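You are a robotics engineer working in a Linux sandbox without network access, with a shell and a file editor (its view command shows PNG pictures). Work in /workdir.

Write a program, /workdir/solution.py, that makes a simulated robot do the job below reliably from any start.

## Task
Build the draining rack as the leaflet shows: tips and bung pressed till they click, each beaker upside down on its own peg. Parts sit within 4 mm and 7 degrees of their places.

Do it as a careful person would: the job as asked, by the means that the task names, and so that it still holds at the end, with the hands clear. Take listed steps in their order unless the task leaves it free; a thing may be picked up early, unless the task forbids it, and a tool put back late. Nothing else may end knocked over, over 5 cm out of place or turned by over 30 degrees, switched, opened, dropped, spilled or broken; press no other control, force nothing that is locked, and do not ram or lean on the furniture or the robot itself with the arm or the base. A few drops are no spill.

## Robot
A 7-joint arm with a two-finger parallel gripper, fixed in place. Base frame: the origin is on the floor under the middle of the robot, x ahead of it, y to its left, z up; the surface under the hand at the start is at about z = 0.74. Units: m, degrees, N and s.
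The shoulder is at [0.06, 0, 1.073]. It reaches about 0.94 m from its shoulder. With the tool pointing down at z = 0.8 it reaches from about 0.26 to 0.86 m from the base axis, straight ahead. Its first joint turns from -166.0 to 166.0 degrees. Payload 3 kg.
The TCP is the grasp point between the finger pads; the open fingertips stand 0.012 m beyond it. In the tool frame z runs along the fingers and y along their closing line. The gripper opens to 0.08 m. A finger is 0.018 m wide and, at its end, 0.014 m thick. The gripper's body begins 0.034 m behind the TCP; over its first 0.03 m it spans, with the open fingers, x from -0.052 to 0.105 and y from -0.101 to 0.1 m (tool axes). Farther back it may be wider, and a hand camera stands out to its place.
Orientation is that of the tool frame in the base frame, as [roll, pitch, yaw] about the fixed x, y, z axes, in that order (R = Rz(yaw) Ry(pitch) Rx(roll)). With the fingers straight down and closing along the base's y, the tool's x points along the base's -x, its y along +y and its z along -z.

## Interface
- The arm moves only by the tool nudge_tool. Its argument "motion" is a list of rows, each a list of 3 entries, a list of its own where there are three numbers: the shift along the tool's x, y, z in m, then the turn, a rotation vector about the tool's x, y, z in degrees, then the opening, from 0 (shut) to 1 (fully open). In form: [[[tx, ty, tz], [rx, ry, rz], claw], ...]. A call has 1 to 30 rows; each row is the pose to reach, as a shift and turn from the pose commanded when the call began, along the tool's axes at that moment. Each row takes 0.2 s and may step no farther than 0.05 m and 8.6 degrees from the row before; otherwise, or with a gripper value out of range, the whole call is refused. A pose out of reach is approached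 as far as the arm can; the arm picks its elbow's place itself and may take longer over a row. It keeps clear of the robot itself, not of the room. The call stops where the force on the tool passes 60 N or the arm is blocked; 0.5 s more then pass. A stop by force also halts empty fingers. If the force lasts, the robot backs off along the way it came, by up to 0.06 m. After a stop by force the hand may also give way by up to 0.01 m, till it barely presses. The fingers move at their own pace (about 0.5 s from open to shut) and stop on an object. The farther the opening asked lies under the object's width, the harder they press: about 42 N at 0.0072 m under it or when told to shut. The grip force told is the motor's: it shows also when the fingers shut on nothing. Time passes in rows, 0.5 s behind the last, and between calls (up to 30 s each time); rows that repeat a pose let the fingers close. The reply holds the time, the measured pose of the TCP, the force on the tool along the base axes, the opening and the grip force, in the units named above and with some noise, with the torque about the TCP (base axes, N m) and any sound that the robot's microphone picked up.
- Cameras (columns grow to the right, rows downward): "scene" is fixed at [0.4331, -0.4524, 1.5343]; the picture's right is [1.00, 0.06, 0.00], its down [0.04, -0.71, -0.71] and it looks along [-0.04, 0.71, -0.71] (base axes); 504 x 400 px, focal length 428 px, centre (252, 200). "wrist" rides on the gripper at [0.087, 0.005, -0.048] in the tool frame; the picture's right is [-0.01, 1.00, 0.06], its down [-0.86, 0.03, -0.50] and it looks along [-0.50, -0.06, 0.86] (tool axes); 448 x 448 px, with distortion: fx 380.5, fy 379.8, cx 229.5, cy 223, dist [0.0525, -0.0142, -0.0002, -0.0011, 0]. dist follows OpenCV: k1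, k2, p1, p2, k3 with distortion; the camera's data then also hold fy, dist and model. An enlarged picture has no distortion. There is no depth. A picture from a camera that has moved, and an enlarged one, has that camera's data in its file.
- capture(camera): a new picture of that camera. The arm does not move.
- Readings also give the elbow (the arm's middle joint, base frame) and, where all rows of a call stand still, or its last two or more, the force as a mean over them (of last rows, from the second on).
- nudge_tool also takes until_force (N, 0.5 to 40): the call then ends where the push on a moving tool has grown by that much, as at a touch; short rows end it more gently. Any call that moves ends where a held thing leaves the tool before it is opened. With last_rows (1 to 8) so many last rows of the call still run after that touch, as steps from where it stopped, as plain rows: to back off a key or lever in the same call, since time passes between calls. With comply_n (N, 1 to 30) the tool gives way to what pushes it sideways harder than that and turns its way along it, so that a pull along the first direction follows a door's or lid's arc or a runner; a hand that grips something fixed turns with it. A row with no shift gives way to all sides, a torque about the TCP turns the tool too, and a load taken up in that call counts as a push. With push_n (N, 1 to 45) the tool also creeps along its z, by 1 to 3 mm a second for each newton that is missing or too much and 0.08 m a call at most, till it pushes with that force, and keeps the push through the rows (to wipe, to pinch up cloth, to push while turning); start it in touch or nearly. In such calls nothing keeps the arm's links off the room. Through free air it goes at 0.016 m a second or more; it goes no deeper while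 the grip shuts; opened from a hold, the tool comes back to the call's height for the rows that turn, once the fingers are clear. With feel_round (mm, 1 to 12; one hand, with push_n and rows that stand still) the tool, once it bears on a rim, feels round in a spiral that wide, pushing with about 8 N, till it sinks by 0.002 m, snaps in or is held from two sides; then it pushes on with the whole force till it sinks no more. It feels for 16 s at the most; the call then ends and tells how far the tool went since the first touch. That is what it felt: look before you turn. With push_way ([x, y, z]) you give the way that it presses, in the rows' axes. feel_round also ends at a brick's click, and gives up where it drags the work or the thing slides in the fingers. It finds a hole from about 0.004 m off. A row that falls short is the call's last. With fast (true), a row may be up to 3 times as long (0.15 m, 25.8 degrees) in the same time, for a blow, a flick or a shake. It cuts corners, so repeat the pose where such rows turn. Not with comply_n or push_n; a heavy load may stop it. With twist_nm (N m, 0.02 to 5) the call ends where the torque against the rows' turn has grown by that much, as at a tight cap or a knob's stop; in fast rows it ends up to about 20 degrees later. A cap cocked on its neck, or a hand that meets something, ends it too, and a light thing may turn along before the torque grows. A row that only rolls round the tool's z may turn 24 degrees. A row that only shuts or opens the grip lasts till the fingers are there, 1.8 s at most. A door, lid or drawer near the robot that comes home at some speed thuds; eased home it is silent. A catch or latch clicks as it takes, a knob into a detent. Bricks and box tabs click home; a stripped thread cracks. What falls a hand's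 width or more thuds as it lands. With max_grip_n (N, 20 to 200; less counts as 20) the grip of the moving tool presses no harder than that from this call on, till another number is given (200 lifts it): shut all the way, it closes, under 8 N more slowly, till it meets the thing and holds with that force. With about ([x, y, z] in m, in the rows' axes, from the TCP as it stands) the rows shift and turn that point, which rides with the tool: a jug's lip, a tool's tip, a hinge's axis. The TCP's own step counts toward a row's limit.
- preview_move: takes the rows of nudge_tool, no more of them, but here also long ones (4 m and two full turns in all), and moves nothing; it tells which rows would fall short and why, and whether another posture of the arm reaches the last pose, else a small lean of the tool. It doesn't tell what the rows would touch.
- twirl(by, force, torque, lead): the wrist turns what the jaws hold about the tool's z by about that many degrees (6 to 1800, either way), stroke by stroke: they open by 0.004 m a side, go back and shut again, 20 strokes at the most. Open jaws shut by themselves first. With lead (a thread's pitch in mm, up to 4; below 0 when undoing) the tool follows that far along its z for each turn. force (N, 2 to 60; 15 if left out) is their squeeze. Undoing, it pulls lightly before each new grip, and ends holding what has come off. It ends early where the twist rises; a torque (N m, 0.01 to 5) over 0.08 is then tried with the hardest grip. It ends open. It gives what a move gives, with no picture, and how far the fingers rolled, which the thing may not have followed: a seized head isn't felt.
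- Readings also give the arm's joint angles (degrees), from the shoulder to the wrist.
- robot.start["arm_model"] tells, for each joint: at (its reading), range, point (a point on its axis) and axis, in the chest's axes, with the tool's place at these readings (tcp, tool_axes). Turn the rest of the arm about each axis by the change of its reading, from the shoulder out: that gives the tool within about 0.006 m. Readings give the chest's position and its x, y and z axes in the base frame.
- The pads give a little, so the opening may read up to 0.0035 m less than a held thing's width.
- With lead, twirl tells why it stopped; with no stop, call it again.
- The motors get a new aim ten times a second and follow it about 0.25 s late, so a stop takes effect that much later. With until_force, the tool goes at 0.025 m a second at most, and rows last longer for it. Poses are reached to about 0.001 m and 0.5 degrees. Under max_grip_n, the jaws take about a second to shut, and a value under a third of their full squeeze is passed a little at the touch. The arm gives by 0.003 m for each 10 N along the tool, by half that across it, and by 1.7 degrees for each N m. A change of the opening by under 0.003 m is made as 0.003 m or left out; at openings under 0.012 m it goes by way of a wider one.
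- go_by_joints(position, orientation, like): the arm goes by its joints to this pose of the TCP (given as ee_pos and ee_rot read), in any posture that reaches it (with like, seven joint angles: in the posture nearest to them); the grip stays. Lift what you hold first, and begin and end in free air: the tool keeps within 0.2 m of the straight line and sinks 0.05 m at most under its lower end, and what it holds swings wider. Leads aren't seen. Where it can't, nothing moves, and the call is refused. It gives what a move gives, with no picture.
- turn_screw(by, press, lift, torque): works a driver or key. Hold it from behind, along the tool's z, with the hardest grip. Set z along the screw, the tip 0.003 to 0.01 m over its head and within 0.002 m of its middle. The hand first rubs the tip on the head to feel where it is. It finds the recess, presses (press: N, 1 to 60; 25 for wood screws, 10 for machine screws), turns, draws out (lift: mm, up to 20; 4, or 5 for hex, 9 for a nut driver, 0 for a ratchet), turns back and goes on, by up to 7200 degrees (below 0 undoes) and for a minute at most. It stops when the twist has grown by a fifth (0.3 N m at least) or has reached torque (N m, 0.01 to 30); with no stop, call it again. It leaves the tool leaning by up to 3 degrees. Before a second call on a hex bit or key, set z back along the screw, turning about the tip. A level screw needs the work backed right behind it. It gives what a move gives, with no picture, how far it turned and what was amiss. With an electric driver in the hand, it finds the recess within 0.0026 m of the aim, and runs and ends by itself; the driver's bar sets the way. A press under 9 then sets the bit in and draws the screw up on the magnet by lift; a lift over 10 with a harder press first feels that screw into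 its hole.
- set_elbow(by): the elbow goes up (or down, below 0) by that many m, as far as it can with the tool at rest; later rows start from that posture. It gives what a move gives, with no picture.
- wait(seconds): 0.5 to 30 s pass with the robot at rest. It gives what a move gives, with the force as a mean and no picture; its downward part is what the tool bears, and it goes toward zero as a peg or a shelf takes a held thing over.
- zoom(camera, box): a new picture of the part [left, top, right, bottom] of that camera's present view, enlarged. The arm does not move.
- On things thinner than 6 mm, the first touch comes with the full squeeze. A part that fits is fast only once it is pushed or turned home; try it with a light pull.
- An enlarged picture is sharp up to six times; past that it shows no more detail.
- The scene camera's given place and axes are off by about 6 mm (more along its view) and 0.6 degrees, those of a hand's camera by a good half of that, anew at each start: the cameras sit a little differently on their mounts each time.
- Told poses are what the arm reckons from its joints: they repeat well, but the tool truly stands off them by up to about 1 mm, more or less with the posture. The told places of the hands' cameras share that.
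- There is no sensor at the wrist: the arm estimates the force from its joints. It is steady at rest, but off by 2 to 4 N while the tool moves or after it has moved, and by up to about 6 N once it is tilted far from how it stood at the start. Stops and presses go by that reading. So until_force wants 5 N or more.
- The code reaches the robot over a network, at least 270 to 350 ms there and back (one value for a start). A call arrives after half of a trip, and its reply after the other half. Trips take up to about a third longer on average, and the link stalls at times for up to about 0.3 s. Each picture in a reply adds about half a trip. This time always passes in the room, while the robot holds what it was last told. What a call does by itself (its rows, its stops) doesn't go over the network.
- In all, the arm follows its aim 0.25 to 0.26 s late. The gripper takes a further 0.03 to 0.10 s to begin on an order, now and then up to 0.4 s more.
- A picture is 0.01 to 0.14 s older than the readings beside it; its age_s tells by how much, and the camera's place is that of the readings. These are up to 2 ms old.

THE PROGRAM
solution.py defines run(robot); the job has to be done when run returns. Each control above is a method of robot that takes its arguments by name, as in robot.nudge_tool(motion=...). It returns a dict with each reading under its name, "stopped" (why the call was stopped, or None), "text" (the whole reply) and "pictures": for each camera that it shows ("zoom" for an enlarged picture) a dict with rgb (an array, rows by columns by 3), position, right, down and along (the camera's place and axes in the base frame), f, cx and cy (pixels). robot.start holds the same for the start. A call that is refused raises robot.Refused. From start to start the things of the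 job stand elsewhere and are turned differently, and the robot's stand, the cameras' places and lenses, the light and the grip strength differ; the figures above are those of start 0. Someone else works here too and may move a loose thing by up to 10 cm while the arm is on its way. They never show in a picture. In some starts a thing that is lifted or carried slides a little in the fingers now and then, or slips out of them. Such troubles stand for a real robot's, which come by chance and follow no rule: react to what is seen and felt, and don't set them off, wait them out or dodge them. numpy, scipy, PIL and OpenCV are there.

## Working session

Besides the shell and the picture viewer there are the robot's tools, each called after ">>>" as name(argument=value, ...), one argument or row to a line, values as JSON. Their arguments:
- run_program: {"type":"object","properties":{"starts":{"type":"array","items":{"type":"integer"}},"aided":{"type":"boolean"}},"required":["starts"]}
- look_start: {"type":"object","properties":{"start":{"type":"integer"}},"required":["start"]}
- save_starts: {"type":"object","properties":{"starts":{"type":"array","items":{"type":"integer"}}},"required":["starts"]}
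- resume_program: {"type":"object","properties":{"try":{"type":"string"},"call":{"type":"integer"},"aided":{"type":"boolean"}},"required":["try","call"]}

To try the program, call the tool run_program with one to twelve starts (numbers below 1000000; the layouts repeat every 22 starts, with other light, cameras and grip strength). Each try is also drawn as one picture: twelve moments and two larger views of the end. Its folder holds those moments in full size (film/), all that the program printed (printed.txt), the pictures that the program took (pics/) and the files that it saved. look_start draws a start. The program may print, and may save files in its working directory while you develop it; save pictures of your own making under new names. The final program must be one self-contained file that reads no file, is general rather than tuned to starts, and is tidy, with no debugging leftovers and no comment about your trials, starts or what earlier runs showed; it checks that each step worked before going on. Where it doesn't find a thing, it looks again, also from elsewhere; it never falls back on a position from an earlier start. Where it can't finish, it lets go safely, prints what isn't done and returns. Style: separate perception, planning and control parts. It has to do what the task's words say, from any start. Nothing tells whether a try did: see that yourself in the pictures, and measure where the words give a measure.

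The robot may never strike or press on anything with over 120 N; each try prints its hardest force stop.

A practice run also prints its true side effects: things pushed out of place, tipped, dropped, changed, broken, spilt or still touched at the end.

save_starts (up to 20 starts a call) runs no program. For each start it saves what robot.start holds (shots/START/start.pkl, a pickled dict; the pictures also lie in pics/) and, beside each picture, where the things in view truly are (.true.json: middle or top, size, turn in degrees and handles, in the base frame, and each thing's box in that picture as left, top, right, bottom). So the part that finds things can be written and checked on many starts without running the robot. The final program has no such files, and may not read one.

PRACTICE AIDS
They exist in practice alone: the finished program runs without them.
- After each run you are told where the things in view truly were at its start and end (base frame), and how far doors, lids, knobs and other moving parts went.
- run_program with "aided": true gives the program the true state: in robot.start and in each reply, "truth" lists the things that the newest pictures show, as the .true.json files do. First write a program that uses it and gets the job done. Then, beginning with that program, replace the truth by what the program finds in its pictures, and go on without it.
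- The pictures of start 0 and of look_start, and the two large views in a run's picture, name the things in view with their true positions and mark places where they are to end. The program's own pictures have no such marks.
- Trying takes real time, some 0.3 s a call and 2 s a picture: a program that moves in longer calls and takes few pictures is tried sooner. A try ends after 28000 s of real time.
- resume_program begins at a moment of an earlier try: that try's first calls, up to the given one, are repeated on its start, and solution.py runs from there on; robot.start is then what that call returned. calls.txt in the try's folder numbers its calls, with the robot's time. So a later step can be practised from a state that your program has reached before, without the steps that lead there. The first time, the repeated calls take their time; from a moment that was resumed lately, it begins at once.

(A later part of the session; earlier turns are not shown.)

```bash
cd /workdir && cat src/50_planning.py
```

```text
# ======================================================================================
# Planning
# ======================================================================================

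FULL_OPENING = 80 * MM
PLAY = 9 * MM
WRIST_RADIUS = 0.11
PAD_PLACES = [(0, 0, 0), (0, 6, 0.5), (4, 7, 1.5), (-4, 7, 1.5), (6.3, 9.3, 4), (-6.3, 9.3, 4)]  # tool x, z and cost


def tool_rotation(yaw, pitch=0.0):
    """Fingers down and the camera looking along the yaw; a pitch swings the fingers toward the camera."""
    return turn(Z * yaw) @ np.diag([-1.0, 1.0, -1.0]) @ turn(Y * pitch)


def box_points(low, high, spacing):
    axes = [np.linspace(a, b, int(np.ceil((b - a) / spacing)) + 1) for a, b in zip(low, high)]
    points = np.stack(np.meshgrid(*axes), axis=-1).reshape(-1, 3)
    return points[np.any((points == low) | (points == high), axis=1)] * MM


FINGER = np.vstack([box_points((-9, 0, -12), (9, 14, 12), 2), box_points((-11, 5, -34), (11, 27, -10), 3)])
FINGERTIP = box_points((-9, 0, 12), (9, 14, 12), 5)
HAND = np.vstack([box_points((-22, -102, -58), (22, 102, -34), 5), box_points((-33, -104, -105), (33, 104, -58), 7),
                  box_points((-53, -18, -85), (-22, 18, -38), 5), box_points((22, -26, -90), (116, 32, -33), 5),
                  box_points((-50, -50, -250), (50, 50, -105), 14)])
FINGER_CORNERS, HAND_CORNERS = (points[ConvexHull(points).vertices] for points in (FINGER, HAND))


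def finger_points(opening, finger=FINGER):
    finger = finger + Y * opening / 2
    return np.vstack([finger, finger * (1, -1, 1)])


def finger_gaps(tool, opening, points):
    """How far the points nearby are from where the fingers pass as they shut; under the fingertips it counts triple."""
    x, y, z = apply(inverse(tool), points[gaps(points, tool[:3, 3]) < 0.08]).T
    across = np.maximum(np.abs(y) - opening / 2 - 14 * MM, (opening - PLAY) / 2 - np.abs(y))
    return np.linalg.norm(np.maximum([np.abs(x) - 9 * MM, across, 3 * (z - 12 * MM)], 0), axis=0)


def body_points(opening, held=None):
    """Points on the hand, on the fingers and on what they hold, in the tool frame."""
    load = [held.corners, apply(held.pose, held.shape.skin)] if held else []
    return np.vstack([HAND, finger_points(opening), *load])


class Kinematics:
    def __init__(self, start):
        model = start["arm_model"]
        chest = frame(start["chest position"], np.array(start["chest axes"]).T)
        self.rest, self.limits = np.array(model["at"]), np.array(model["range"])
        self.points = apply(chest, model["point"])
        self.axes = unit(np.array(model["axis"]) @ chest[:3, :3].T)
        self.tool = chest @ frame(model["tcp"], Rotation.from_matrix(np.array(model["tool_axes"]).T).as_matrix())
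        self.shoulder = self.points[0]

    def forward(self, joints):
        """The tool's pose, and a point and the direction of each joint's axis."""
        pose, lines = np.eye(4), []
        for point, axis, angle in zip(self.points, self.axes, joints - self.rest):
            lines.append((apply(pose, point), pose[:3, :3] @ axis))
            rotation = turn(axis * angle)
            pose = pose @ frame(point - rotation @ point, rotation)
        return pose @ self.tool, np.array(lines)

    def path(self, start, end):
        """The tool's poses while all joints turn evenly from one posture to another."""
        steps = int(np.abs(np.subtract(end, start)).max() / 2) + 2
        return [self.forward(joints)[0] for joints in np.linspace(start, end, steps)]

    def solve(self, pose, reserve=6.0):
        """Joint angles for the pose with the elbow up and well inside all limits, or None."""
        bearing = heading(pose[:3, 3] - self.shoulder)
        joints = np.array([bearing, 20, 0, 100, 0, 60, wrapped(bearing + 135 - heading(pose[:3, 1])) - 45])
        for _ in range(20):
            tool, lines = self.forward(joints)
            error = np.r_[(pose - tool)[:3, 3], 0.2 * cv2.Rodrigues(pose[:3, :3] @ tool[:3, :3].T)[0].ravel()]
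            if np.linalg.norm(error) < 1e-4:
                joints[6] = wrapped(joints[6] + 45) - 45
                inside = np.all((joints > self.limits[:, 0] + 5 + reserve) & (joints < self.limits[:, 1] - 5 - reserve))
                return joints if inside and joints[3] > 30 + reserve and joints[5] > 5 + reserve else None
            slopes = np.c_[np.cross(lines[:, 1], tool[:3, 3] - lines[:, 0]), 0.2 * lines[:, 1]].T
            slopes[:, 2] = 0
            step = np.degrees(slopes.T @ np.linalg.solve(slopes @ slopes.T + 1e-5 * np.eye(6), error))
            joints = joints + step * min(1, 25 / np.abs(step).max())
        return None


class Relief:
    """Height maps of the things round a place, grown by each of some margins (mm)."""

    def __init__(self, things, floor, centre, reach=0.25, step=1, margins=(1, 2, 3, 5, 8, 12, 17)):
        self.corner, self.step, self.margins = centre[:2] - reach, step * MM, margins
        self.size = int(2 * reach / self.step)
        heights = np.full((self.size, self.size), floor, np.float32)
        for thing in things:
            if gap(thing.middle, centre) < 1.5 * reach + thing.shape.radius:
                points = apply(thing.pose, thing.shape.cloud)
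                np.maximum.at(heights, self.cells(points), np.float32(points[:, 2]))
        heights[[0, -1]] = heights[:, [0, -1]] = floor
        discs = [np.uint8(np.linalg.norm(grid(np.zeros(3), m // step, 1), axis=2) < m // step + 0.5) for m in margins]
        self.layers = [cv2.dilate(heights, disc) + margin * MM for disc, margin in zip(discs, margins)]

    def cells(self, points):
        return tuple(np.clip((points[:, :2] - self.corner) / self.step, 0, self.size - 1).astype(int).T)

    def room(self, points):
        """The widest margin by which the points clear everything, also on their way straight up."""
        cells = self.cells(points)
        return max((m for m, layer in zip(self.margins, self.layers) if np.all(points[:, 2] > layer[cells])), default=0)


def spins(kind, pose):
    """The poses in which a part looks as it does in this one."""
    first = heading(pose[2]) if kind.round and abs(pose[2, 2]) < 0.9 else 0
    return np.array([pose @ frame(rotation=turn(Z * (first + spin))) for spin in range(0, 360, 10 if kind.round else 180)])


def grips(part):
    """Yields tool poses in the part's frame, each with the width between the pads and a cost."""
    kind = part.kind
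    if part.fallen:
        ways = itertools.product(range(-180, 180, 4), kind.pinches, PAD_PLACES)
    else:
        ways = itertools.product((0, 10, -10, 20, -20, 30, -30, 40, 47), kind.holds, [(0, 0, 0)])
    for pitch, hold, (pad_x, pad_z, pad_cost) in ways:
        for flip in (0, 180) if any(hold.at[:2]) else (0,):
            grip = frame(np.array(hold.at) * kind.mm, tool_rotation(hold.yaw + flip, pitch))
            cost = hold.cost + (pad_cost if part.fallen else abs(pitch) / 20)
            yield grip @ frame((-pad_x * MM, 0, -pad_z * MM)), hold.width * kind.mm, cost


@dataclass
class Seat:
    """A goal at which a part has to get one pose."""
    pose: np.ndarray

    @property
    def place(self):
        return self.pose[:3, 3]

    def poses(self, kind, grip):
        yield 0, spins(kind, self.pose)


@dataclass
class Spot:
    """A goal on the table, where a part may head any way, tilted about the closing line; the first tilt is best."""
    place: np.ndarray
    tilts: list

    def poses(self, kind, grip):
        headings = np.array([frame(self.place, turn(Z * yaw)) for yaw in range(0, 360, 15)])
        for tilt in self.tilts:
            for sign in (1, -1) if tilt else (1,):
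                yield abs(tilt - self.tilts[0]) / 8, headings @ kind.shape.resting(turn(sign * tilt * grip[:3, 1]))


@dataclass
class Transfer:
    """How to move a part to a goal: the tool's pose in the part's frame, and the part's pose at the end."""
    part: Thing
    goal: object
    grip: np.ndarray
    width: float
    end: np.ndarray
    cost: float


class Planner:
    def __init__(self, kinematics, camera, scene):
        self.kinematics, self.camera, self.scene = kinematics, camera, scene

    def overview(self, margin, without=()):
        return Relief(self.scene.things(without), self.scene.level + 15 * MM, self.scene.rack.middle, 0.8, 5, (margin,))

    def is_free(self, pose, held=None):
        """Whether the hand can get to this pose and has plenty of room there."""
        body = body_points(FULL_OPENING, held)
        return self.kinematics.solve(pose) is not None and self.overview(55).room(apply(pose, body)) > 0

    def route(self, start, goal, body, margin):
        """Poses from above the start to above the goal along which the body's points keep the margin."""
        relief, shoulder = self.overview(margin), self.kinematics.shoulder

        def moved(pose, height, reach):
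            outward = (pose[:3, 3] - shoulder) * (1, 1, 0)
            return shifted(pose, Z * max(height - pose[2, 3], 0) - unit(outward) * max(gap(outward, 0 * Z) - reach, 0))

        def clear(poses):
            return all(relief.room(apply(pose, body)) for pose in poses)

        lowest = min(start[2, 3], goal[2, 3])
        options = itertools.product(np.arange(0, 0.46, 0.015), (1.0, 0.7, 0.6, 0.5))
        for rise, reach in sorted(options, key=lambda option: option[0] - 0.2 * option[1]):
            corners = [moved(pose, lowest + rise, r) for pose, r in ((start, 1), (start, reach), (goal, reach), (goal, 1))]
            if not clear(corners):
                continue
            corners = corners[:1] + [b for a, b in zip(corners, corners[1:]) if not np.allclose(a, b)]
            joints = [self.kinematics.solve(pose, 0.0) for pose in corners]
            if any(angles is None for angles in joints):
                continue
            legs = list(map(self.kinematics.path, joints, joints[1:]))
            if all(map(clear, legs)):
                return legs
        return None

    def viewpoint(self, thing, unlike, distances=(0.26, 0.33, 0.42)):
        """A free pose that shows as much as possible of the thing, from another side than the given pose does."""
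        relief, others = self.overview(30), self.scene.things([thing])
        body = body_points(FULL_OPENING)
        old_way = thing.middle - (unlike @ self.camera.in_tool)[:3, 3]
        options = []
        for yaw, tilt, distance in itertools.product(range(0, 360, 20), (10, 25, 38), distances):
            pose = looking_at(self.camera, thing.middle, yaw, tilt, distance)
            if relief.room(apply(pose, body)):
                eye = (pose @ self.camera.in_tool)[:3, 3]
                points = apply(thing.pose, thing.shape.outline(apply(inverse(thing.pose), eye), 30)[0])
                spread = min(angle_between(old_way, thing.middle - eye), 45) / 45
                turning = difference(pose, unlike)[1] / 360
                options.append((1.5 * hidden_by(others, eye, points).mean() - spread + turning + 2 * distance, pose))
        options.sort(key=lambda option: option[0])
        return next((pose for _, pose in options if self.kinematics.solve(pose) is not None), None)

    def crowding(self, tool, opening, relief, floor):
        """A cost for how little room the hand has in this pose."""
        scene, fingers = self.scene, apply(tool, finger_points(opening))
        finger_room = relief.room(fingers)
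        if finger_room < 1:
            return np.inf
        hand = apply(tool, HAND)
        hand_room = min(relief.room(hand), (hand[:, 2].min() - min(floor, scene.level + 4 * MM)) / MM)
        low = hand[hand[:, 2] < scene.level + 22 * MM]
        if len(low) and len(scene.bumps):
            hand_room = min(hand_room, cKDTree(low).query(scene.bumps, distance_upper_bound=0.02)[0].min() / MM - 2)
        if hand_room < 3:
            return np.inf
        cost = 6 * max(1 - finger_room / 8, 0) ** 2 + 8 * max(1 - hand_room / 17, 0) ** 2
        return cost + 2 * np.linalg.norm(np.exp(-0.5 * (finger_gaps(tool, opening, scene.bumps) / (3 * MM)) ** 2))

    def reaches(self, tool, rise):
        """Whether the arm gets to the pose and up from it, with its wrist well clear of everything."""
        joints = self.kinematics.solve(tool)
        if joints is None or self.kinematics.solve(shifted(tool, Z * rise)) is None:
            return False
        wrist = self.kinematics.forward(joints)[1][5, 0]
        points = np.vstack([apply(thing.pose, thing.shape.skin) for thing in self.scene.things()])
        return min(wrist[2] - self.scene.level, np.linalg.norm(points - wrist, axis=1).min()) > WRIST_RADIUS

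    def strains(self, tools, width, floor, like=None):
        """Costs for how far tool poses slant and are turned; infinite where the hand would meet the floor."""
        if like is None:
            like = tool_rotation(heading(tools[0, :3, 3] - self.kinematics.shoulder) + 45)
        slants, turns = (np.degrees(np.arccos(np.clip(cosines, -1, 1))) for cosines in
                         (-tools[:, 2, 2], ((tools[:, :3, :3] * like[:3, :3]).sum(axis=(1, 2)) - 1) / 2))
        fingers, hand = ((tools[:, 2, :3] @ corners.T).min(axis=1) + tools[:, 2, 3]
                         for corners in (finger_points(width + PLAY, FINGER_CORNERS), HAND_CORNERS))
        possible = (slants < 78) & (np.abs(tools[:, 2, 1]) < 0.35) & (fingers > floor + 1.5 * MM) \
            & (hand > self.scene.level + 3 * MM)
        return np.where(possible, (slants / 30) ** 2 + turns / 300, np.inf)

    def easiest(self, poses, grip, width, relief, floor, rise, like=None, limit=np.inf):
        """Of a part's poses the one in which the grip is easiest, after its cost."""
        tools = poses @ grip
        options = [(cost + self.crowding(tools[k], width + PLAY, relief, floor), k)
                   for k, cost in enumerate(self.strains(tools, width, floor, like)) if cost < limit]
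        return next(((cost, poses[k]) for cost, k in sorted(options) if cost < limit and self.reaches(tools[k], rise)),
                    (np.inf, None))

    def transfer(self, part, goal, like=None, without=(), also=(), limit=np.inf):
        """The easiest way to take the part where it is and to bring it to the goal, or None."""
        others = [*self.scene.things([part, *without]), *also]
        here, there = Relief(others + [part] * part.fallen, 0, part.middle), Relief(others, 0, goal.place)
        starts, floor = spins(part.kind, part.pose), part.corners[:, 2].min()
        options, best = [], None
        for grip, width, cost in grips(part):
            least = cost + self.strains(starts @ grip, width, floor, like).min()
            for extra, ends in goal.poses(part.kind, grip) if least < limit else ():
                strain = self.strains(ends @ grip, width, goal.place[2]).min()
                options.append((least + extra + strain, cost + extra, grip, width, ends))
        for least, cost, grip, width, ends in sorted(options, key=lambda option: option[0]):
            if least >= limit:
                break
            taking, start = self.easiest(starts, grip, width, here, floor, 0.13, like, limit - cost)
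            if start is None:
                continue
            setting, end = self.easiest(ends, grip, width, there, goal.place[2], 0.1, None, limit - cost - taking)
            if end is not None:
                limit, spin = cost + taking + setting, inverse(part.pose) @ start
                best = Transfer(part, goal, spin @ grip, width, end @ inverse(spin), limit)
        return best

    def reorient(self, held, pose, width):
        """The equivalent of the pose that suits the way in which a part now sits in the hand, or None."""
        there = Relief(self.scene.things(), 0, pose[:3, 3])
        return self.easiest(spins(held.kind, pose), inverse(held.pose), width, there, self.scene.level, 0.1)[1]

    def fingertips_on(self, part):
        """The pose in which the shut fingers stand on top of a part."""
        relief = Relief(self.scene.things([part]), 0, part.top)
        poses = [frame(part.top + Z * 12 * MM, tool_rotation(yaw)) for yaw in range(0, 360, 15)]
        return min(poses, key=lambda pose: (self.kinematics.solve(pose) is None,
                                            self.crowding(pose, 0, relief, self.scene.level)))

    def free_spots(self, part, count):
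        """Flat spots where the part is in nobody's way, each after its cost."""
        scene = self.scene
        spots, room = scene.table, scene.elbow_room(scene.table, [part] * part.fallen)
        cost = gaps(spots, part.middle) + 10 * np.maximum(gaps(spots, scene.shoulder) - 0.74, 0)
        cost[room < (part.shape.radius if part.fallen else part.shape.high[0]) + 12 * MM] = np.inf
        for other in scene.things([part, scene.rack, scene.leaflet]) + scene.to_come(part.kind):
            wanted = 0.15 if part.fallen or other.shape.high[2] < part.shape.high[2] - 0.025 else 0.11
            cost += 20 * np.maximum(wanted - gaps(spots, other.middle), 0)
        if part.fallen:
            cost += 15 * np.maximum(0.13 - room, 0)
        for _ in range(count):
            if np.isfinite(cost).any():
                yield cost.min(), spots[cost.argmin()] + Z * 2 * MM
                cost[gaps(spots, spots[cost.argmin()]) < (0.1 if part.fallen else 0.03)] = np.inf

    def parking(self, part, tilts=(0,)):
        """A transfer of the part to a free spot, where it is let go at one of the tilts; or None."""
        best, limit = None, np.inf
        for cost, spot in self.free_spots(part, 3 if part.fallen else 6):
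            plan = self.transfer(part, Spot(spot, tilts), limit=limit - 5 * cost)
            if plan:
                best, limit = plan, plan.cost + 5 * cost
        return best

    def way_back(self, held, plan):
        """Where a held part can be put down: where it was taken, or else just as it hangs on a free spot."""
        pose = self.reorient(held, plan.part.pose, plan.width)
        for _, spot in self.free_spots(plan.part, 3):
            if pose is None:
                poses = np.array([shifted(held.shape.resting(tool_rotation(yaw) @ held.pose[:3, :3]), spot)
                                  for yaw in range(0, 360, 15)])
                there = Relief(self.scene.things(), 0, spot)
                pose = self.easiest(poses, inverse(held.pose), plan.width, there, self.scene.level, 0.1)[1]
        return plan.part.pose if pose is None else pose

    def righting(self, part):
        """A transfer that stands a fallen part up, or turns it from its head onto its side; or None."""
        if part.tilt > 150:
            return self.parking(part, (90, 102, 114) if part.kind.round else (90,))
        return self.parking(part, np.linspace(0, part.kind.rights, 4))

    def clearing(self, part, goal, cost):
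        """A transfer that takes away what is most in the way of this part, if that helps much; or None."""
        near = sorted((other for other in self.scene.loose if other is not part and other.kind.stands),
                      key=lambda other: gap(other.middle, part.middle))
        near = [other for other in near[:5] if gap(other.middle, part.middle) < 0.14]
        for count in range(1, 2 + (cost > 12) + (cost > 20)):
            blocker, limit = None, min(cost - 4, 0.6 * cost)
            for group in itertools.combinations(near, count):
                if plan := self.transfer(part, goal, without=group, limit=limit):
                    blocker, limit = group[0], plan.cost
            if blocker:
                return self.parking(blocker)
        return None

    def forestalling(self, part, goal):
        """A transfer that takes away what would be hemmed in once this part is at its goal; or None."""
        scene = self.scene
        for other in scene.loose:
            coming = scene.to_come(other.kind)
            if other.kind.stands and not other.fallen and coming and gap(other.middle, goal.place) < 0.15 \
                    and other.top[2] + 0.02 < goal.place[2] + part.shape.high[2]:
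                seat = Seat(scene.seat(other.kind, scene.open_seats(other.kind)[0]))
                later = self.transfer(other, seat, without=scene.loose, also=coming)
                note('forestall', other.kind.name, other.middle * 1000, later and later.cost)  # DEV
                plan = self.parking(other) if not later or later.cost > 9 else None
                if plan and (not later or plan.cost < later.cost - 4):
                    return plan
        return None

    def detour(self, part, goal, cost):
        """What has to be moved before a part goes to its goal, which costs this much as things stand; or None."""
        if not part.fallen:
            return self.forestalling(part, goal) or (self.clearing(part, goal, cost) if cost > 7 else None)
        plan = self.righting(part) if part.kind.stands else None
        if plan or cost < np.inf:
            return plan
        as_it_lies = [min(map(max, part.kind.falls), key=lambda tilt: abs(tilt - part.tilt))]
        spots = [Spot(spot, as_it_lies) for _, spot in self.free_spots(part, 1) if gap(spot, part.middle) > 0.03]
        return spots and (self.transfer(part, spots[0]) or self.clearing(part, spots[0], np.inf))


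def looking_at(camera, target, yaw, tilt, distance):
    """The tool pose in which the camera sees the target along the yaw, tilted up from straight down."""
    position, way = camera.in_tool[:3, 3], camera.in_tool[:3, 2]
    rotation = tool_rotation(yaw, heading((way[2], -way[0])) - tilt)
    return frame(target - rotation @ (position + distance * way), rotation)
```

```bash
cd /workdir && cat src/60_control.py src/90_dev.py build.py
```

```text
# ======================================================================================
# Control
# ======================================================================================

ROW_TIME, MOST_ROWS = 0.2, 30
LIGHT_PRESS, FIRM_PRESS, HARD_PRESS = 14, 28, 54


class Setback(Exception):
    """A step did not go as planned."""


class Arm:
    """Moves the tool to poses in the base frame, and keeps track of the pose last commanded."""

    def __init__(self, robot, camera):
        self.robot, self.camera, self.reading = robot, camera, robot.start
        self.kinematics = Kinematics(robot.start)
        self.aim, self.opening = self.pose, self.width

    @property
    def pose(self):
        return tool_pose(self.reading)

    @property
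    def width(self):
        return self.reading["grip_width"]

    @property
    def clicked(self):
        return any(sound in self.reading.get("heard", "") for sound in ("snap", "click"))

    def look(self):
        return View(self.robot.capture(camera="wrist")["pictures"]["wrist"], self.camera, self.width)

    def send(self, poses, **options):
        """Runs one row for each pose; tells whether the tool got through them without a stop."""
        for first in range(0, len(poses), MOST_ROWS):
            chunk = poses[first:first + MOST_ROWS]
            steps = [inverse(self.aim) @ pose for pose in chunk]
            claw = float(np.clip(self.opening / FULL_OPENING, 0, 1))
            rows = [[step[:3, 3].tolist(), turn_vector(step[:3, :3]).tolist(), claw] for step in steps]
            self.reading = self.robot.nudge_tool(motion=rows, **options)
            distance, angle = difference(self.pose, chunk[-1])
            on_course = not self.reading["stopped"] and distance < 1.5 * MM and angle < 0.7
            self.aim = chunk[-1] if on_course else self.pose
            if self.reading["stopped"]:
                return False
        return True

    def follow(self, path, speed=0.22, **options):
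        """Goes along the poses, gently at both ends."""
        path = [self.aim, *path]
        spans = [max(distance / speed, angle / 40, 1e-9) for distance, angle in map(difference, path, path[1:])]
        total, ramp = sum(spans), min(0.4, sum(spans))
        times = np.linspace(0, total + ramp, int(np.ceil((total + ramp) / ROW_TIME)) + 1)[1:]
        done = sum(sign * np.maximum(times - begin, 0) ** 2 for sign, begin in ((1, 0), (-1, ramp), (-1, total)))
        places = np.interp(done / (2 * ramp), np.r_[0, np.cumsum(spans)], np.arange(len(path))) * (1 - 1e-9)
        return self.send([between(path[int(place)], path[int(place) + 1], place % 1) for place in places], **options)

    def move(self, *path, **options):
        if not self.follow(path, **options):
            raise Setback(f"the arm was stopped: {self.reading['stopped']}")

    def swing(self, path):
        """Goes by the joints to the end of a path through free air, which also sets the elbow upright."""
        goal, joints = path[-1], self.kinematics.solve(path[-1], 0.0)
        angles = Rotation.from_matrix(goal[:3, :3]).as_euler("xyz", degrees=True)
        try:
            self.reading = self.robot.go_by_joints(position=goal[:3, 3].tolist(), orientation=angles.tolist(),
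                                                   like=joints.tolist())
        except self.robot.Refused:
            self.move(*path)
        self.aim = self.pose if self.reading["stopped"] else goal
        if self.reading["stopped"]:
            raise Setback(f"the arm was stopped: {self.reading['stopped']}")

    def grip(self, opening, **options):
        self.opening = opening
        self.send([self.aim] * 2, **options)

    def feel_for_hole(self):
        """Rubs the held part on the rim under it till it sinks."""
        way = self.aim[:3, :3].T @ -Z
        self.send([self.aim] * 3, push_n=10, push_way=way.tolist(), feel_round=3)
        self.aim = self.pose

    def press(self, force, travel, home=np.inf):
        """Bears straight down till the force or the travel is reached; tells whether something clicked.

        After a click, or once the tool has sunk as far as home, it presses no more than firmly.
        """
        rest, clicked = self.pose, self.clicked
        for _ in range(14):
            felt, moved = np.array(self.reading["force"]), (self.pose - rest)[:3, 3]
            missing = (min(force, FIRM_PRESS) if clicked or -moved[2] > home else force) - felt[2]
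            if missing < 4 or -moved[2] > travel:
                break
            relief = (0.1 * MM * felt - moved) * (1, 1, 0)
            goal = shifted(self.aim, relief - Z * min(0.35 * missing, 6 if felt[2] < 20 else 4) * MM)
            through = self.send([between(self.aim, goal, share) for share in (1 / 3, 2 / 3, 1)])
            clicked |= self.clicked
            if not through:
                break
            self.aim = goal
        self.follow([frame(self.pose[:3, 3], self.aim[:3, :3])], speed=0.05)
        return clicked or self.clicked
# ---- development only ----
import pickle, time, traceback
np.set_printoptions(precision=1, suppress=True, linewidth=200)
_LOG = open('dev.txt', 'w'); _CALLS = []; _T0 = time.time(); _print = print
def note(*a):
    _print('%3d' % len(_CALLS), *a, file=_LOG, flush=True)
def print(*a):
    note('PRINT', *a); _print(*a)
def dpose(a, b):
    return '%s %s' % ((b - a)[:3, 3] * 1000, turn_vector(b[:3, :3] @ a[:3, :3].T))
class _Spy:
    def __init__(s, r): s.r = r; s.start = r.start; s.Refused = r.Refused
    def __getattr__(s, name):
        def call(**k):
            try: rep = getattr(s.r, name)(**k)
            except s.Refused as e:
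                note('REFUSED', name, e); raise
            rec = {a: b for a, b in rep.items() if a != 'pictures'}
            _CALLS.append((name, k, rec))
            if 'ee_pos' in rep:
                std = ('time_s', 'ee_', 'force:', 'wrist_t', 'grip_w', 'finger_f', 'joint a', 'elbow', 'chest', 'joints allow', 'mean force', 'stops so far')
                extra = [l.split('; the commanded')[0].replace('the force on the tool changed by as much as was asked', 'TOUCH') for l in rep['text'].split('\n') if not l.startswith(std)]
                note('  >', name[:5], len(k.get('motion', '')), {a: b for a, b in k.items() if a not in ('motion', 'position', 'orientation', 'like', 'push_way')} or '',
                     't%.0f' % rep['time_s'], np.array(rep['ee_pos']) * 1000, 'F', np.array(rep['force']), 'w%.1f' % (rep['grip_width'] * 1000), 'g%.0f' % rep['finger_force'], 'j3 %.0f' % rep['joint angles'][2], *extra)
            return rep
        return call
def _wrap(cls, name, fn):
    old = getattr(cls, name)
    def new(self, *a, **k):
        return fn(old, self, *a, **k)
    setattr(cls, name, new)
def _upd(old, self, part, views, *a, **k):
    p = part.pose; r = old(self, part, views, *a, **k)
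    note('update', part.kind.name, r, len(views), dpose(p, part.pose), 'q %.2f z %.1f tilt %.1f' % (part.quality, (part.corners[:, 2].min() - self.level) * 1000, angle_between(part.pose[:3, 2], Z)))
    return r
_wrap(Scene, 'update', _upd)
def _conf(old, self, thing, views, *a, **k):
    r = old(self, thing, views, *a, **k)
    if not r: note('unconfirmed', thing.kind and thing.kind.name, thing.middle * 1000, 'q %.2f s %.2f' % (thing.quality, thing.sightings))
    return r
_wrap(Scene, 'confirms', _conf)
def _fp(old, self, *a, **k):
    r = old(self, *a, **k)
    note('missing', [k.name for k in self.missing()], 'level %.1f' % (self.level * 1000), 'scale %.3f' % self.kinds['peg'].scale, np.array(self.hues))
    return r
_wrap(Scene, 'find_parts', _fp)
def _state(job):
    sc = job.scene
    return dict(n=len(_CALLS), error=job.camera.error, cast=job.camera.cast, told=job.camera.told, scale=sc.kinds['peg'].scale, rack=sc.rack.pose, leaflet=sc.leaflet.pose, table=sc.table, hues=sc.hues,
                loose=[(p.kind.name, p.pose, p.hue) for p in sc.loose], fitted={k: (p.pose, p.hue) for k, p in sc.fitted.items()}, bumps=sc.bumps, first=[(p.kind.name, p.pose, p.hue) for p in sc.first_parts], first_views=[v.n for v in sc.first_views])
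_STATES = []; _HELD = []; _th = track_held
def track_held(held, *a):
    _HELD.append((len(_CALLS), held.kind.name, held.pose)); return _th(held, *a)
def _take(old, self, plan, *a, **k):
    _STATES.append(_state(self))
    note('TAKE', plan.part.kind.name, plan.part.middle * 1000, type(plan.goal).__name__, 'tilt %.0f>%.0f' % (plan.part.tilt, angle_between(plan.end[:3, 2], Z)), 'cost %.1f pitch %.0f w %.0f' % (plan.cost, angle_between(plan.grip[:3, 2], -Z), plan.width * 1000), 'real %.0f' % (time.time() - _T0))
    return old(self, plan, *a, **k)
_wrap(Job, 'take', _take)
def _look(old, self):
    v = old(self); v.n = len(_CALLS); return v
_wrap(Arm, 'look', _look)
def _mark(name):
    def f(old, self, *a, **k):
        _STATES.append(_state(self)); name == 'next_move' or note(name.upper(), *[x * 1000 for x in a if isinstance(x, np.ndarray) and x.size == 3])
        return old(self, *a, **k)
    _wrap(Job, name, f)
for _n in 'search_near', 'search_everywhere', 'next_move': _mark(_n)
_run = run
def run(robot):
    try: _run(_Spy(robot))
    except Exception:
        print(traceback.format_exc()[-900:])
    pickle.dump(dict(calls=_CALLS, states=_STATES, held=_HELD, start={k: v for k, v in robot.start.items()}), open('dev.pkl', 'wb'))
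    _print('real %.0f s, cpu %.0f s, %d calls' % (time.time() - _T0, time.process_time(), len(_CALLS)))
import glob,sys
dev='final' not in sys.argv
parts=[open(f).read().rstrip()+'\n' for f in sorted(glob.glob('/workdir/src/[1-%s]*.py'%('9' if dev else '8')))]
s='\n\n'.join(parts)
if not dev: s=''.join(l for l in s.splitlines(True) if not l.rstrip().endswith('# DEV'))
for a in sys.argv[1:]:
    if a.endswith('.py'): s+='\n'+open(a).read()
compile(s,'solution.py','exec');open('/workdir/solution.py','w').write(s);print(len(s.splitlines()),'lines')
```

```bash
cd /workdir && cat src/70_job.py
```

```text
# ======================================================================================
# The job
# ======================================================================================

ROUGH_LEVEL = 0.74
ATTEMPTS = 7


class Job:
    def __init__(self, robot):
        self.camera = Camera(robot.start)
        self.arm = Arm(robot, self.camera)
        self.kinematics = self.arm.kinematics
        self.scene = self.planner = self.held = self.plan = self.grip_view = None
        self.lost = []

    # Moving

    def travel(self, goal):
        """Goes to the goal over everything in the way."""
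        body = body_points(max(self.arm.opening, self.arm.width), self.held)
        by_joints = not self.held and abs(self.arm.reading["joint angles"][2]) > 10 and self.planner.is_free(goal)
        legs = self.planner.route(self.arm.aim, goal, body, 55 if by_joints else 20)
        if legs is None:
            raise Setback("there is no free way for the arm")
        if by_joints and legs:
            if difference(self.arm.aim, legs[0][0])[0] > MM:
                self.arm.move(legs[0][0])
            for leg in legs:
                self.arm.swing(leg)
            if difference(self.arm.aim, goal)[0] > MM:
                self.arm.move(goal)
        else:
            self.arm.move(*itertools.chain(*legs), goal)

    # Looking

    def sweep(self, bearings, radius, distance, tilt):
        """Yields views from high above, along an arc round the shoulder."""
        for bearing in bearings:
            target = (self.kinematics.shoulder + radius * toward(bearing)) * (1, 1, 0) + Z * ROUGH_LEVEL
            joints = self.kinematics.solve(looking_at(self.camera, target, bearing, tilt, distance))
            if joints is not None:
                self.arm.swing(self.kinematics.path(self.arm.reading["joint angles"], joints))
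                yield self.arm.look()

    def overlook(self, bearing):
        return [*self.sweep(bearing + np.arange(-60, 61, 20), 0.48, 0.44, 10),
                *self.sweep(bearing + np.arange(48, -49, -16), 0.76, 0.48, 25)]

    def look_round(self, place, sides=(-75, 0, 75), nearest=0.36):
        """Views of a place from several sides."""
        views, bearing = [], heading(place - self.scene.shoulder)
        target = np.r_[place[:2], self.scene.level + 0.03]
        for yaw in sides:
            poses = (looking_at(self.camera, target, bearing + share * yaw, tilt, distance) for share, distance, tilt
                     in itertools.product((1, 0.6), np.arange(nearest, 0.55, 0.05), (26, 18, 34)))
            pose = next((pose for pose in poses if self.planner.is_free(pose, self.held)), None)
            if pose is not None:
                self.travel(pose)
                views.append(self.arm.look())
        return views

    def look_from_side(self, part, unlike):
        side = self.planner.viewpoint(part, unlike)
        if side is None:
            return []
        self.travel(side)
        return [self.arm.look()]

    def survey(self):
        """Finds the rack, calibrates the camera on it, and finds the leaflet and all parts."""
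        self.arm.opening = FULL_OPENING
        self.arm.move(shifted(self.arm.aim, Z * max(ROUGH_LEVEL + 0.38 - self.arm.aim[2, 3], 0)))
        search = itertools.chain(self.sweep((25, 50, 0, -25, 75), 0.54, 0.48, 12),
                                 self.sweep(range(100, -81, -20), 0.45, 0.45, 5),
                                 self.sweep(range(-75, 101, 15), 0.68, 0.48, 20))
        sighting = next(filter(None, (spot_rack(view, ROUGH_LEVEL) for view in search)), None)
        if not sighting:
            raise Setback("the rack's base is nowhere to be seen")
        bearing = heading(sighting[0][:3, 3] - self.kinematics.shoulder)
        views = []
        for offset in 0, 8, -8:
            views += self.overlook(bearing + offset)
            self.camera.learn_cast(views)
            if self.take_bearings(views, []):
                break
        else:
            raise Setback("the rack's base or the leaflet can't be made out")
        close = []
        for yaw, tilt, distance in (-85, 35, 0.3), (0, 42, 0.32), (0, 0, 0.28), (85, 35, 0.3), (170, 25, 0.3):
            pose = looking_at(self.camera, self.scene.rack.middle, bearing + yaw, tilt, distance)
            if self.planner.is_free(pose):
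                self.travel(pose)
                close.append(self.arm.look())
        self.take_bearings(views, close)
        for anyhow in False, True:
            self.search(views + close, anyhow)
        self.scene.remember(views)

    def take_bearings(self, views, close):
        """Sets up the scene if the views show the rack and the leaflet; tells whether they do."""
        found = calibrate(self.camera, views + close, ROUGH_LEVEL)
        if found:
            scene = Scene(*found, self.kinematics.shoulder)
            scene.find_leaflet(views)
            if scene.leaflet:
                self.scene, self.planner = scene, Planner(self.kinematics, self.camera, scene)
        return self.scene is not None

    def search(self, views, anyhow):
        """Finds the missing parts all over the table; a find counts once it has been seen from other sides, too."""
        scene, checked = self.scene, []
        known, spots = scene.loose, scene.spots(scene.rack.middle, 0.75 if anyhow else 0.65)
        for _ in range(4):
            scene.loose = list(known)
            scene.find_parts(views, spots, anyhow)
            places = hubs([part.middle for part in scene.loose[len(known):]], checked, 0.18)
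            if not places:
                break
            views = views + [view for place in places for view in self.look_round(place, (-75, 75))]
            checked += places

    def search_everywhere(self):
        scene = self.scene
        bearing = heading(scene.rack.middle - scene.shoulder)
        self.travel(looking_at(self.camera, scene.rack.middle, bearing, 10, 0.48))
        self.arm.grip(FULL_OPENING)
        views = self.overlook(bearing)
        scene.find_rack(views)
        scene.drop_absent(views)
        self.search(views, anyhow=True)

    def search_near(self, place):
        """Looks round a place for whatever parts are missing."""
        scene, views = self.scene, self.look_round(place, (-120, -40, 40, 120), 0.3)
        scene.track_rack(views)
        reach = max([0.15] + [gap(part.middle, place) + 0.05 for part in scene.drop_absent(views)])
        scene.find_parts(views, scene.spots(place, reach), anyhow=True)

    def lose(self, part):
        """Has a loose part looked for anew."""
        self.scene.loose.remove(part)
        self.lost.append(part)

    def find_lost(self):
        """Looks for what has gone astray: near where it was last, and then everywhere."""
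        places, self.lost = hubs([part.middle for part in self.lost], [], 0.05), []
        for place in places:
            if self.scene.missing():
                self.search_near(place)
        if places and self.scene.missing():
            self.search_everywhere()

    def find_rack(self):
        if not self.scene.find_rack([view.without(self.held) for view in self.look_round(self.scene.rack.middle)]):
            raise Setback("the rack's base can't be made out")

    def check_still_there(self, part, views):
        there = self.scene.update(part, views)
        absent = self.scene.drop_absent(views[-1:])
        if not there and part in self.scene.loose:
            self.scene.loose.remove(part)
            absent.append(part)
        if absent:
            self.lost += absent
            raise Setback(f"the {absent[0].kind.name} is no longer where it was")

    def inspect(self, part):
        views = [self.arm.look(), *self.look_from_side(part, self.arm.aim)]
        if gap(part.middle, self.scene.rack.middle) < 0.18:
            self.scene.track_rack(views)
        self.check_still_there(part, views)

    # Handling

    def take(self, plan):
        """Has a close look at the part, grips it and lifts it."""
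        arm, part = self.arm, plan.part

        def above():
            tool = part.pose @ plan.grip
            return shifted(tool, Z * (part.corners[:, 2].max() + 0.045 - tool[2, 3]))

        views = self.look_from_side(part, above())
        if part.fallen:
            views += self.look_from_side(part, arm.aim)
        arm.opening = plan.width + PLAY
        self.travel(above())
        views.append(arm.look())
        self.check_still_there(part, views)
        plan = self.planner.transfer(part, plan.goal, like=arm.aim)
        if not plan:
            raise Setback(f"there is no room to grip the {part.kind.name}")
        arm.opening, tool = plan.width + PLAY, part.pose @ plan.grip
        if difference(arm.aim, above())[1] > 3 or difference(arm.aim, above())[0] > 5 * MM:
            self.travel(above())
        arm.move(above(), shifted(above(), -Z * 0.025), speed=0.08)
        if not arm.follow([tool], speed=0.025, until_force=8):
            self.scene.add_bumps(apply(arm.pose, finger_points(arm.opening, FINGERTIP)))
            self.lose(part)
            raise Setback(f"the fingers met something on their way to the {part.kind.name}")
        self.grip_view = arm.look()
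        self.check_still_there(part, views + [self.grip_view])
        self.grasp(plan)
        arm.move(shifted(arm.aim, Z * 0.03), speed=0.06)
        self.check_hold()

    def grasp(self, plan):
        """Shuts the fingers, and sees by their opening that they have the part and nothing else."""
        arm, part = self.arm, plan.part
        arm.grip(0, max_grip_n=part.kind.squeeze)
        if not -4.5 * MM < arm.width - plan.width < (2.5 if part.fallen else 1.2) * MM:
            self.lose(part)
            if arm.width > plan.width:
                self.scene.add_bumps(apply(arm.pose, finger_points(arm.width, FINGERTIP)))
            if arm.width < 1 * MM and part.fallen:
                self.scene.phantoms.append(part)
            arm.grip(max(arm.width, plan.width) + PLAY)
            raise Setback(f"the fingers didn't get hold of the {part.kind.name}")
        held = inverse(arm.pose) @ part.pose
        held = turned(held, np.degrees(np.cross(held[:3, :3] @ plan.grip[:3, 1], Y)), 0 * Z)
        self.scene.loose.remove(part)
        self.held, self.plan = replace(part, pose=shifted(held, -Y * (held @ plan.grip)[1, 3])), plan

    def holds(self):
        return self.arm.width > max(self.plan.width - 5.5 * MM, 0.4 * MM)

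    def check_hold(self):
        """Sees how the part sits in the hand now, and returns the view past it."""
        view = self.arm.look()
        if not self.holds():
            raise Setback(f"the {self.held.kind.name} has slipped out of the fingers")
        self.held = track_held(self.held, view, self.plan.part, self.grip_view)
        return view.without(self.held)

    def bring_over_seat(self, number):
        """Holds the part just over its seat, by sight; returns the tool's pose for when it is home."""
        arm, scene, kind = self.arm, self.scene, self.held.kind
        clearance = Z * (kind.depth * kind.mm + 0.015)
        spin, slant, just_found, lean = None, None, False, np.zeros(3)
        for _ in range(6):
            if slant is None or angle_between(slant, self.held.pose[:3, 2]) > 3:
                end = self.planner.reorient(self.held, scene.seat(kind, number), self.plan.width)
                if end is None:
                    raise Setback(f"the {kind.name} can't be fitted as it sits in the hand")
                spin, slant = inverse(scene.seat(kind, number)) @ end, self.held.pose[:3, 2]
            self.travel(shifted(scene.seat(kind, number, lean) @ spin @ inverse(self.held.pose), clearance))
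            view = self.check_hold()
            if not (scene.track_rack([view]) or just_found):
                self.find_rack()
                slant, just_found = None, True
                continue
            if kind.name == "tip":
                lean = scene.peg_lean(number, view)
            home = scene.seat(kind, number, lean) @ spin @ inverse(self.held.pose)
            distance, angle = difference(shifted(home, clearance), arm.aim)
            if distance < 4 * MM and angle < 3:
                return home
        raise Setback(f"the {kind.name} can't be lined up with its seat")

    def bearable(self):
        """How hard the held part may be pressed; the bung must not slip, as the fingers are just over the rack."""
        if not self.held.kind.pressed:
            return LIGHT_PRESS
        if self.held.kind.name == "bung":
            return min(0.7 * self.arm.reading["finger_force"], FIRM_PRESS)
        return FIRM_PRESS if self.plan.part.fallen else HARD_PRESS

    def insert(self, number):
        """Lowers the held part into its seat and presses it home; tells whether it clicked."""
        arm, kind = self.arm, self.held.kind
        depth = kind.depth * kind.mm
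        for attempt in range(4):
            home = self.bring_over_seat(number)
            rim = home[2, 3] + depth - 2.5 * MM
            arm.move(shifted(home, Z * (depth + 11 * MM)), speed=0.06)
            arm.follow([shifted(home, -Z * 7 * MM)], speed=0.025, until_force=7)
            note('touch', dpose(home, arm.pose))  # DEV
            if self.holds() and arm.pose[2, 3] > rim and (attempt or not kind.clicks):
                arm.feel_for_hole()
                note('felt', dpose(home, arm.pose))  # DEV
            short, clicked = arm.pose[2, 3] - home[2, 3], arm.clicked
            if self.holds() and (kind.clicks or arm.pose[2, 3] < rim) and (kind.pressed or short > 2 * MM):
                clicked = arm.press(self.bearable(), short + 4 * MM, np.inf if kind.clicks else short - 0.5 * MM)
                note('pressed', dpose(home, arm.pose), clicked)  # DEV
            if clicked or arm.pose[2, 3] < rim:
                return clicked
            arm.move(shifted(arm.pose, Z * 0.015), speed=0.04)
            self.check_hold()
        raise Setback(f"the {kind.name} doesn't go into its seat")

    def press_from_above(self, part):
        """Presses on a part in its seat with the shut fingers; tells whether it clicked."""
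        arm, tool = self.arm, self.planner.fingertips_on(part)
        arm.grip(0)
        self.travel(shifted(tool, Z * 0.015))
        arm.follow([shifted(tool, -Z * 0.016)], speed=0.025, until_force=7)
        clicked = arm.press(HARD_PRESS, part.kind.depth * part.kind.mm)
        part.pose = shifted(part.pose, Z * (arm.pose - tool)[2, 3])
        arm.move(shifted(arm.aim, Z * 0.04), speed=0.08)
        arm.grip(0.03)
        return clicked

    def let_go(self):
        """Opens the fingers and lifts the hand clear; returns the part where it was left."""
        arm, part = self.arm, self.held.moved(self.arm.pose)
        arm.grip(self.plan.width + PLAY)
        self.held = None
        self.scene.loose.append(part)
        arm.move(shifted(arm.aim, Z * max(part.corners[:, 2].max() + 0.05 - arm.aim[2, 3], 0.03)), speed=0.08)
        return part

    def set_down(self, pose, anyhow=False):
        """Puts the held part on the table, or back in its holder, and sees how it has come to rest."""
        arm = self.arm
        for _ in range(3):
            self.travel(shifted(pose @ inverse(self.held.pose), Z * 0.03))
            self.check_hold()
            tool = pose @ inverse(self.held.pose)
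            if difference(shifted(tool, Z * 0.03), arm.aim)[0] < 2 * MM:
                break
        if arm.follow([shifted(tool, Z * rise) for rise in (0.025, -0.02)], speed=0.025, until_force=6):
            raise Setback(f"the {self.held.kind.name} didn't touch down")
        note('down', dpose(tool, arm.pose))  # DEV
        if (arm.pose - tool)[2, 3] > 7 * MM:
            if not anyhow:
                self.scene.add_bumps(self.held.moved(tool).middle * (1, 1, 0) + Z * (self.scene.level + 12 * MM))
                raise Setback(f"something is in the way where the {self.held.kind.name} was to stand")
            if not (self.held.kind.stands or self.plan.part.fallen):
                arm.feel_for_hole()
        part = self.let_go()
        if self.plan.part.fallen or part.tilt > 15:
            self.lose(part)
            self.find_lost()
        else:
            self.inspect(part)

    def free_hand(self):
        """Lifts the hand off whatever it is at, and puts back what it still holds."""
        arm = self.arm
        if self.held and not self.holds():
            self.lost.append(self.held.moved(arm.pose))
            self.held = None
            arm.grip(self.plan.width + PLAY)
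        arm.move(shifted(arm.aim, Z * 0.04), speed=0.06)
        if self.held:
            self.check_hold()
            self.set_down(self.planner.way_back(self.held, self.plan), anyhow=True)

    # The steps

    def choose(self, pairs):
        """Of parts with seat numbers the easiest, with the plan for it, which is None if there is no room."""
        best = (*pairs[0], None)
        for part, number in pairs:
            limit = best[2].cost - 0.3 if best[2] else np.inf
            if plan := self.planner.transfer(part, Seat(self.scene.seat(part.kind, number)), limit=limit):
                best = part, number, plan
        return best

    def next_move(self, kind, detours):
        """The next transfer for a kind of part, those astray first; with the seat's number unless it is a detour."""
        scene = self.scene
        if kind in scene.missing():
            self.search_everywhere()
        if kind in scene.missing():
            raise Setback(f"a {kind.name} is nowhere to be seen")
        for astray in True, False:
            if pairs := [pair for pair in scene.pairs(kind) if scene.astray(pair[0]) == astray]:
                part, number, plan = self.choose(pairs)
                goal, cost = Seat(scene.seat(kind, number)), plan.cost if plan else np.inf
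                if detour := detours and self.planner.detour(part, goal, cost):
                    return detour, None
                if plan:
                    return plan, number
        self.lose(part)
        raise Setback(f"there is no room to grip the {kind.name}")

    def fetch(self, kind):
        """Makes room, stands up what has fallen and takes the next part; returns the number of its seat."""
        for moves in itertools.count():
            plan, number = self.next_move(kind, detours=moves < 5)
            self.take(plan)
            if number is not None:
                return number
            self.set_down(self.plan.end)

    def fit_next(self, kind):
        """Fits one more part of a kind, and sees that it sits."""
        scene, clicked = self.scene, False
        part, number = scene.entered(kind)
        if not part:
            number = self.fetch(kind)
            clicked = self.insert(number)
            part = self.let_go()
        self.inspect(part)
        if kind.pressed and scene.entered(kind)[0] is part and (kind.clicks > clicked or not scene.sits(part, number)):
            note('TOP PRESS', np.array(scene.misfit(part, number)) * (1000, 1000, 1), clicked)  # DEV
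            clicked |= self.press_from_above(part)
            self.inspect(part)
        note('SEATED', kind.name, number, scene.sits(part, number), 'q %.2f' % part.quality, np.array(scene.misfit(part, number)) * (1000, 1000, 1), 'tilt %.1f' % part.tilt)  # DEV
        if not (clicked or scene.sits(part, number)):
            raise Setback(f"the {kind.name} doesn't sit right")
        scene.accept(part, number)

    def persist(self, kind):
        """Fits one more part of a kind, recovering from setbacks."""
        for attempt in range(ATTEMPTS):
            try:
                if attempt:
                    self.free_hand()
                self.find_lost()
                return self.fit_next(kind)
            except Setback as setback:
                print(f"Setback at the {kind.name}: {setback}")
        raise Setback(f"the {kind.name} can't be fitted")

    def build(self):
        """Takes the leaflet's steps in their order, looks the rack over, and makes good what has come off."""
        self.survey()
        scene = self.scene
        for again in range(3):
            if again:
                scene.review(self.look_round(scene.rack.middle))
            if not self.undone():
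                break
            for kind in scene.kinds.values():
                while scene.open_seats(kind):
                    self.persist(kind)

    def withdraw(self):
        """Leaves the work with an empty hand; what can't be put back is let go where it touches down."""
        try:
            self.free_hand()
        except Setback:
            if self.held:
                self.arm.follow([shifted(self.arm.aim, Z * (self.scene.level - self.arm.aim[2, 3]))],
                                speed=0.025, until_force=6)
                self.arm.grip(self.plan.width + PLAY)
        self.arm.follow([shifted(self.arm.aim, Z * max(ROUGH_LEVEL + 0.3 - self.arm.aim[2, 3], 0))], speed=0.08)

    def undone(self):
        if not self.scene:
            return [kind.name for kind in PARTS]
        return [f"{kind.name} {number + 1} of {len(kind.seats)}"
                for kind in self.scene.kinds.values() for number in self.scene.open_seats(kind)]


def run(robot):
    job = Job(robot)
    try:
        job.build()
    except (Setback, robot.Refused) as reason:
        print(f"Stopping: {reason}")
        job.withdraw()
    print("Not done: " + ", ".join(job.undone()) if job.undone() else "The rack is built.")
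```

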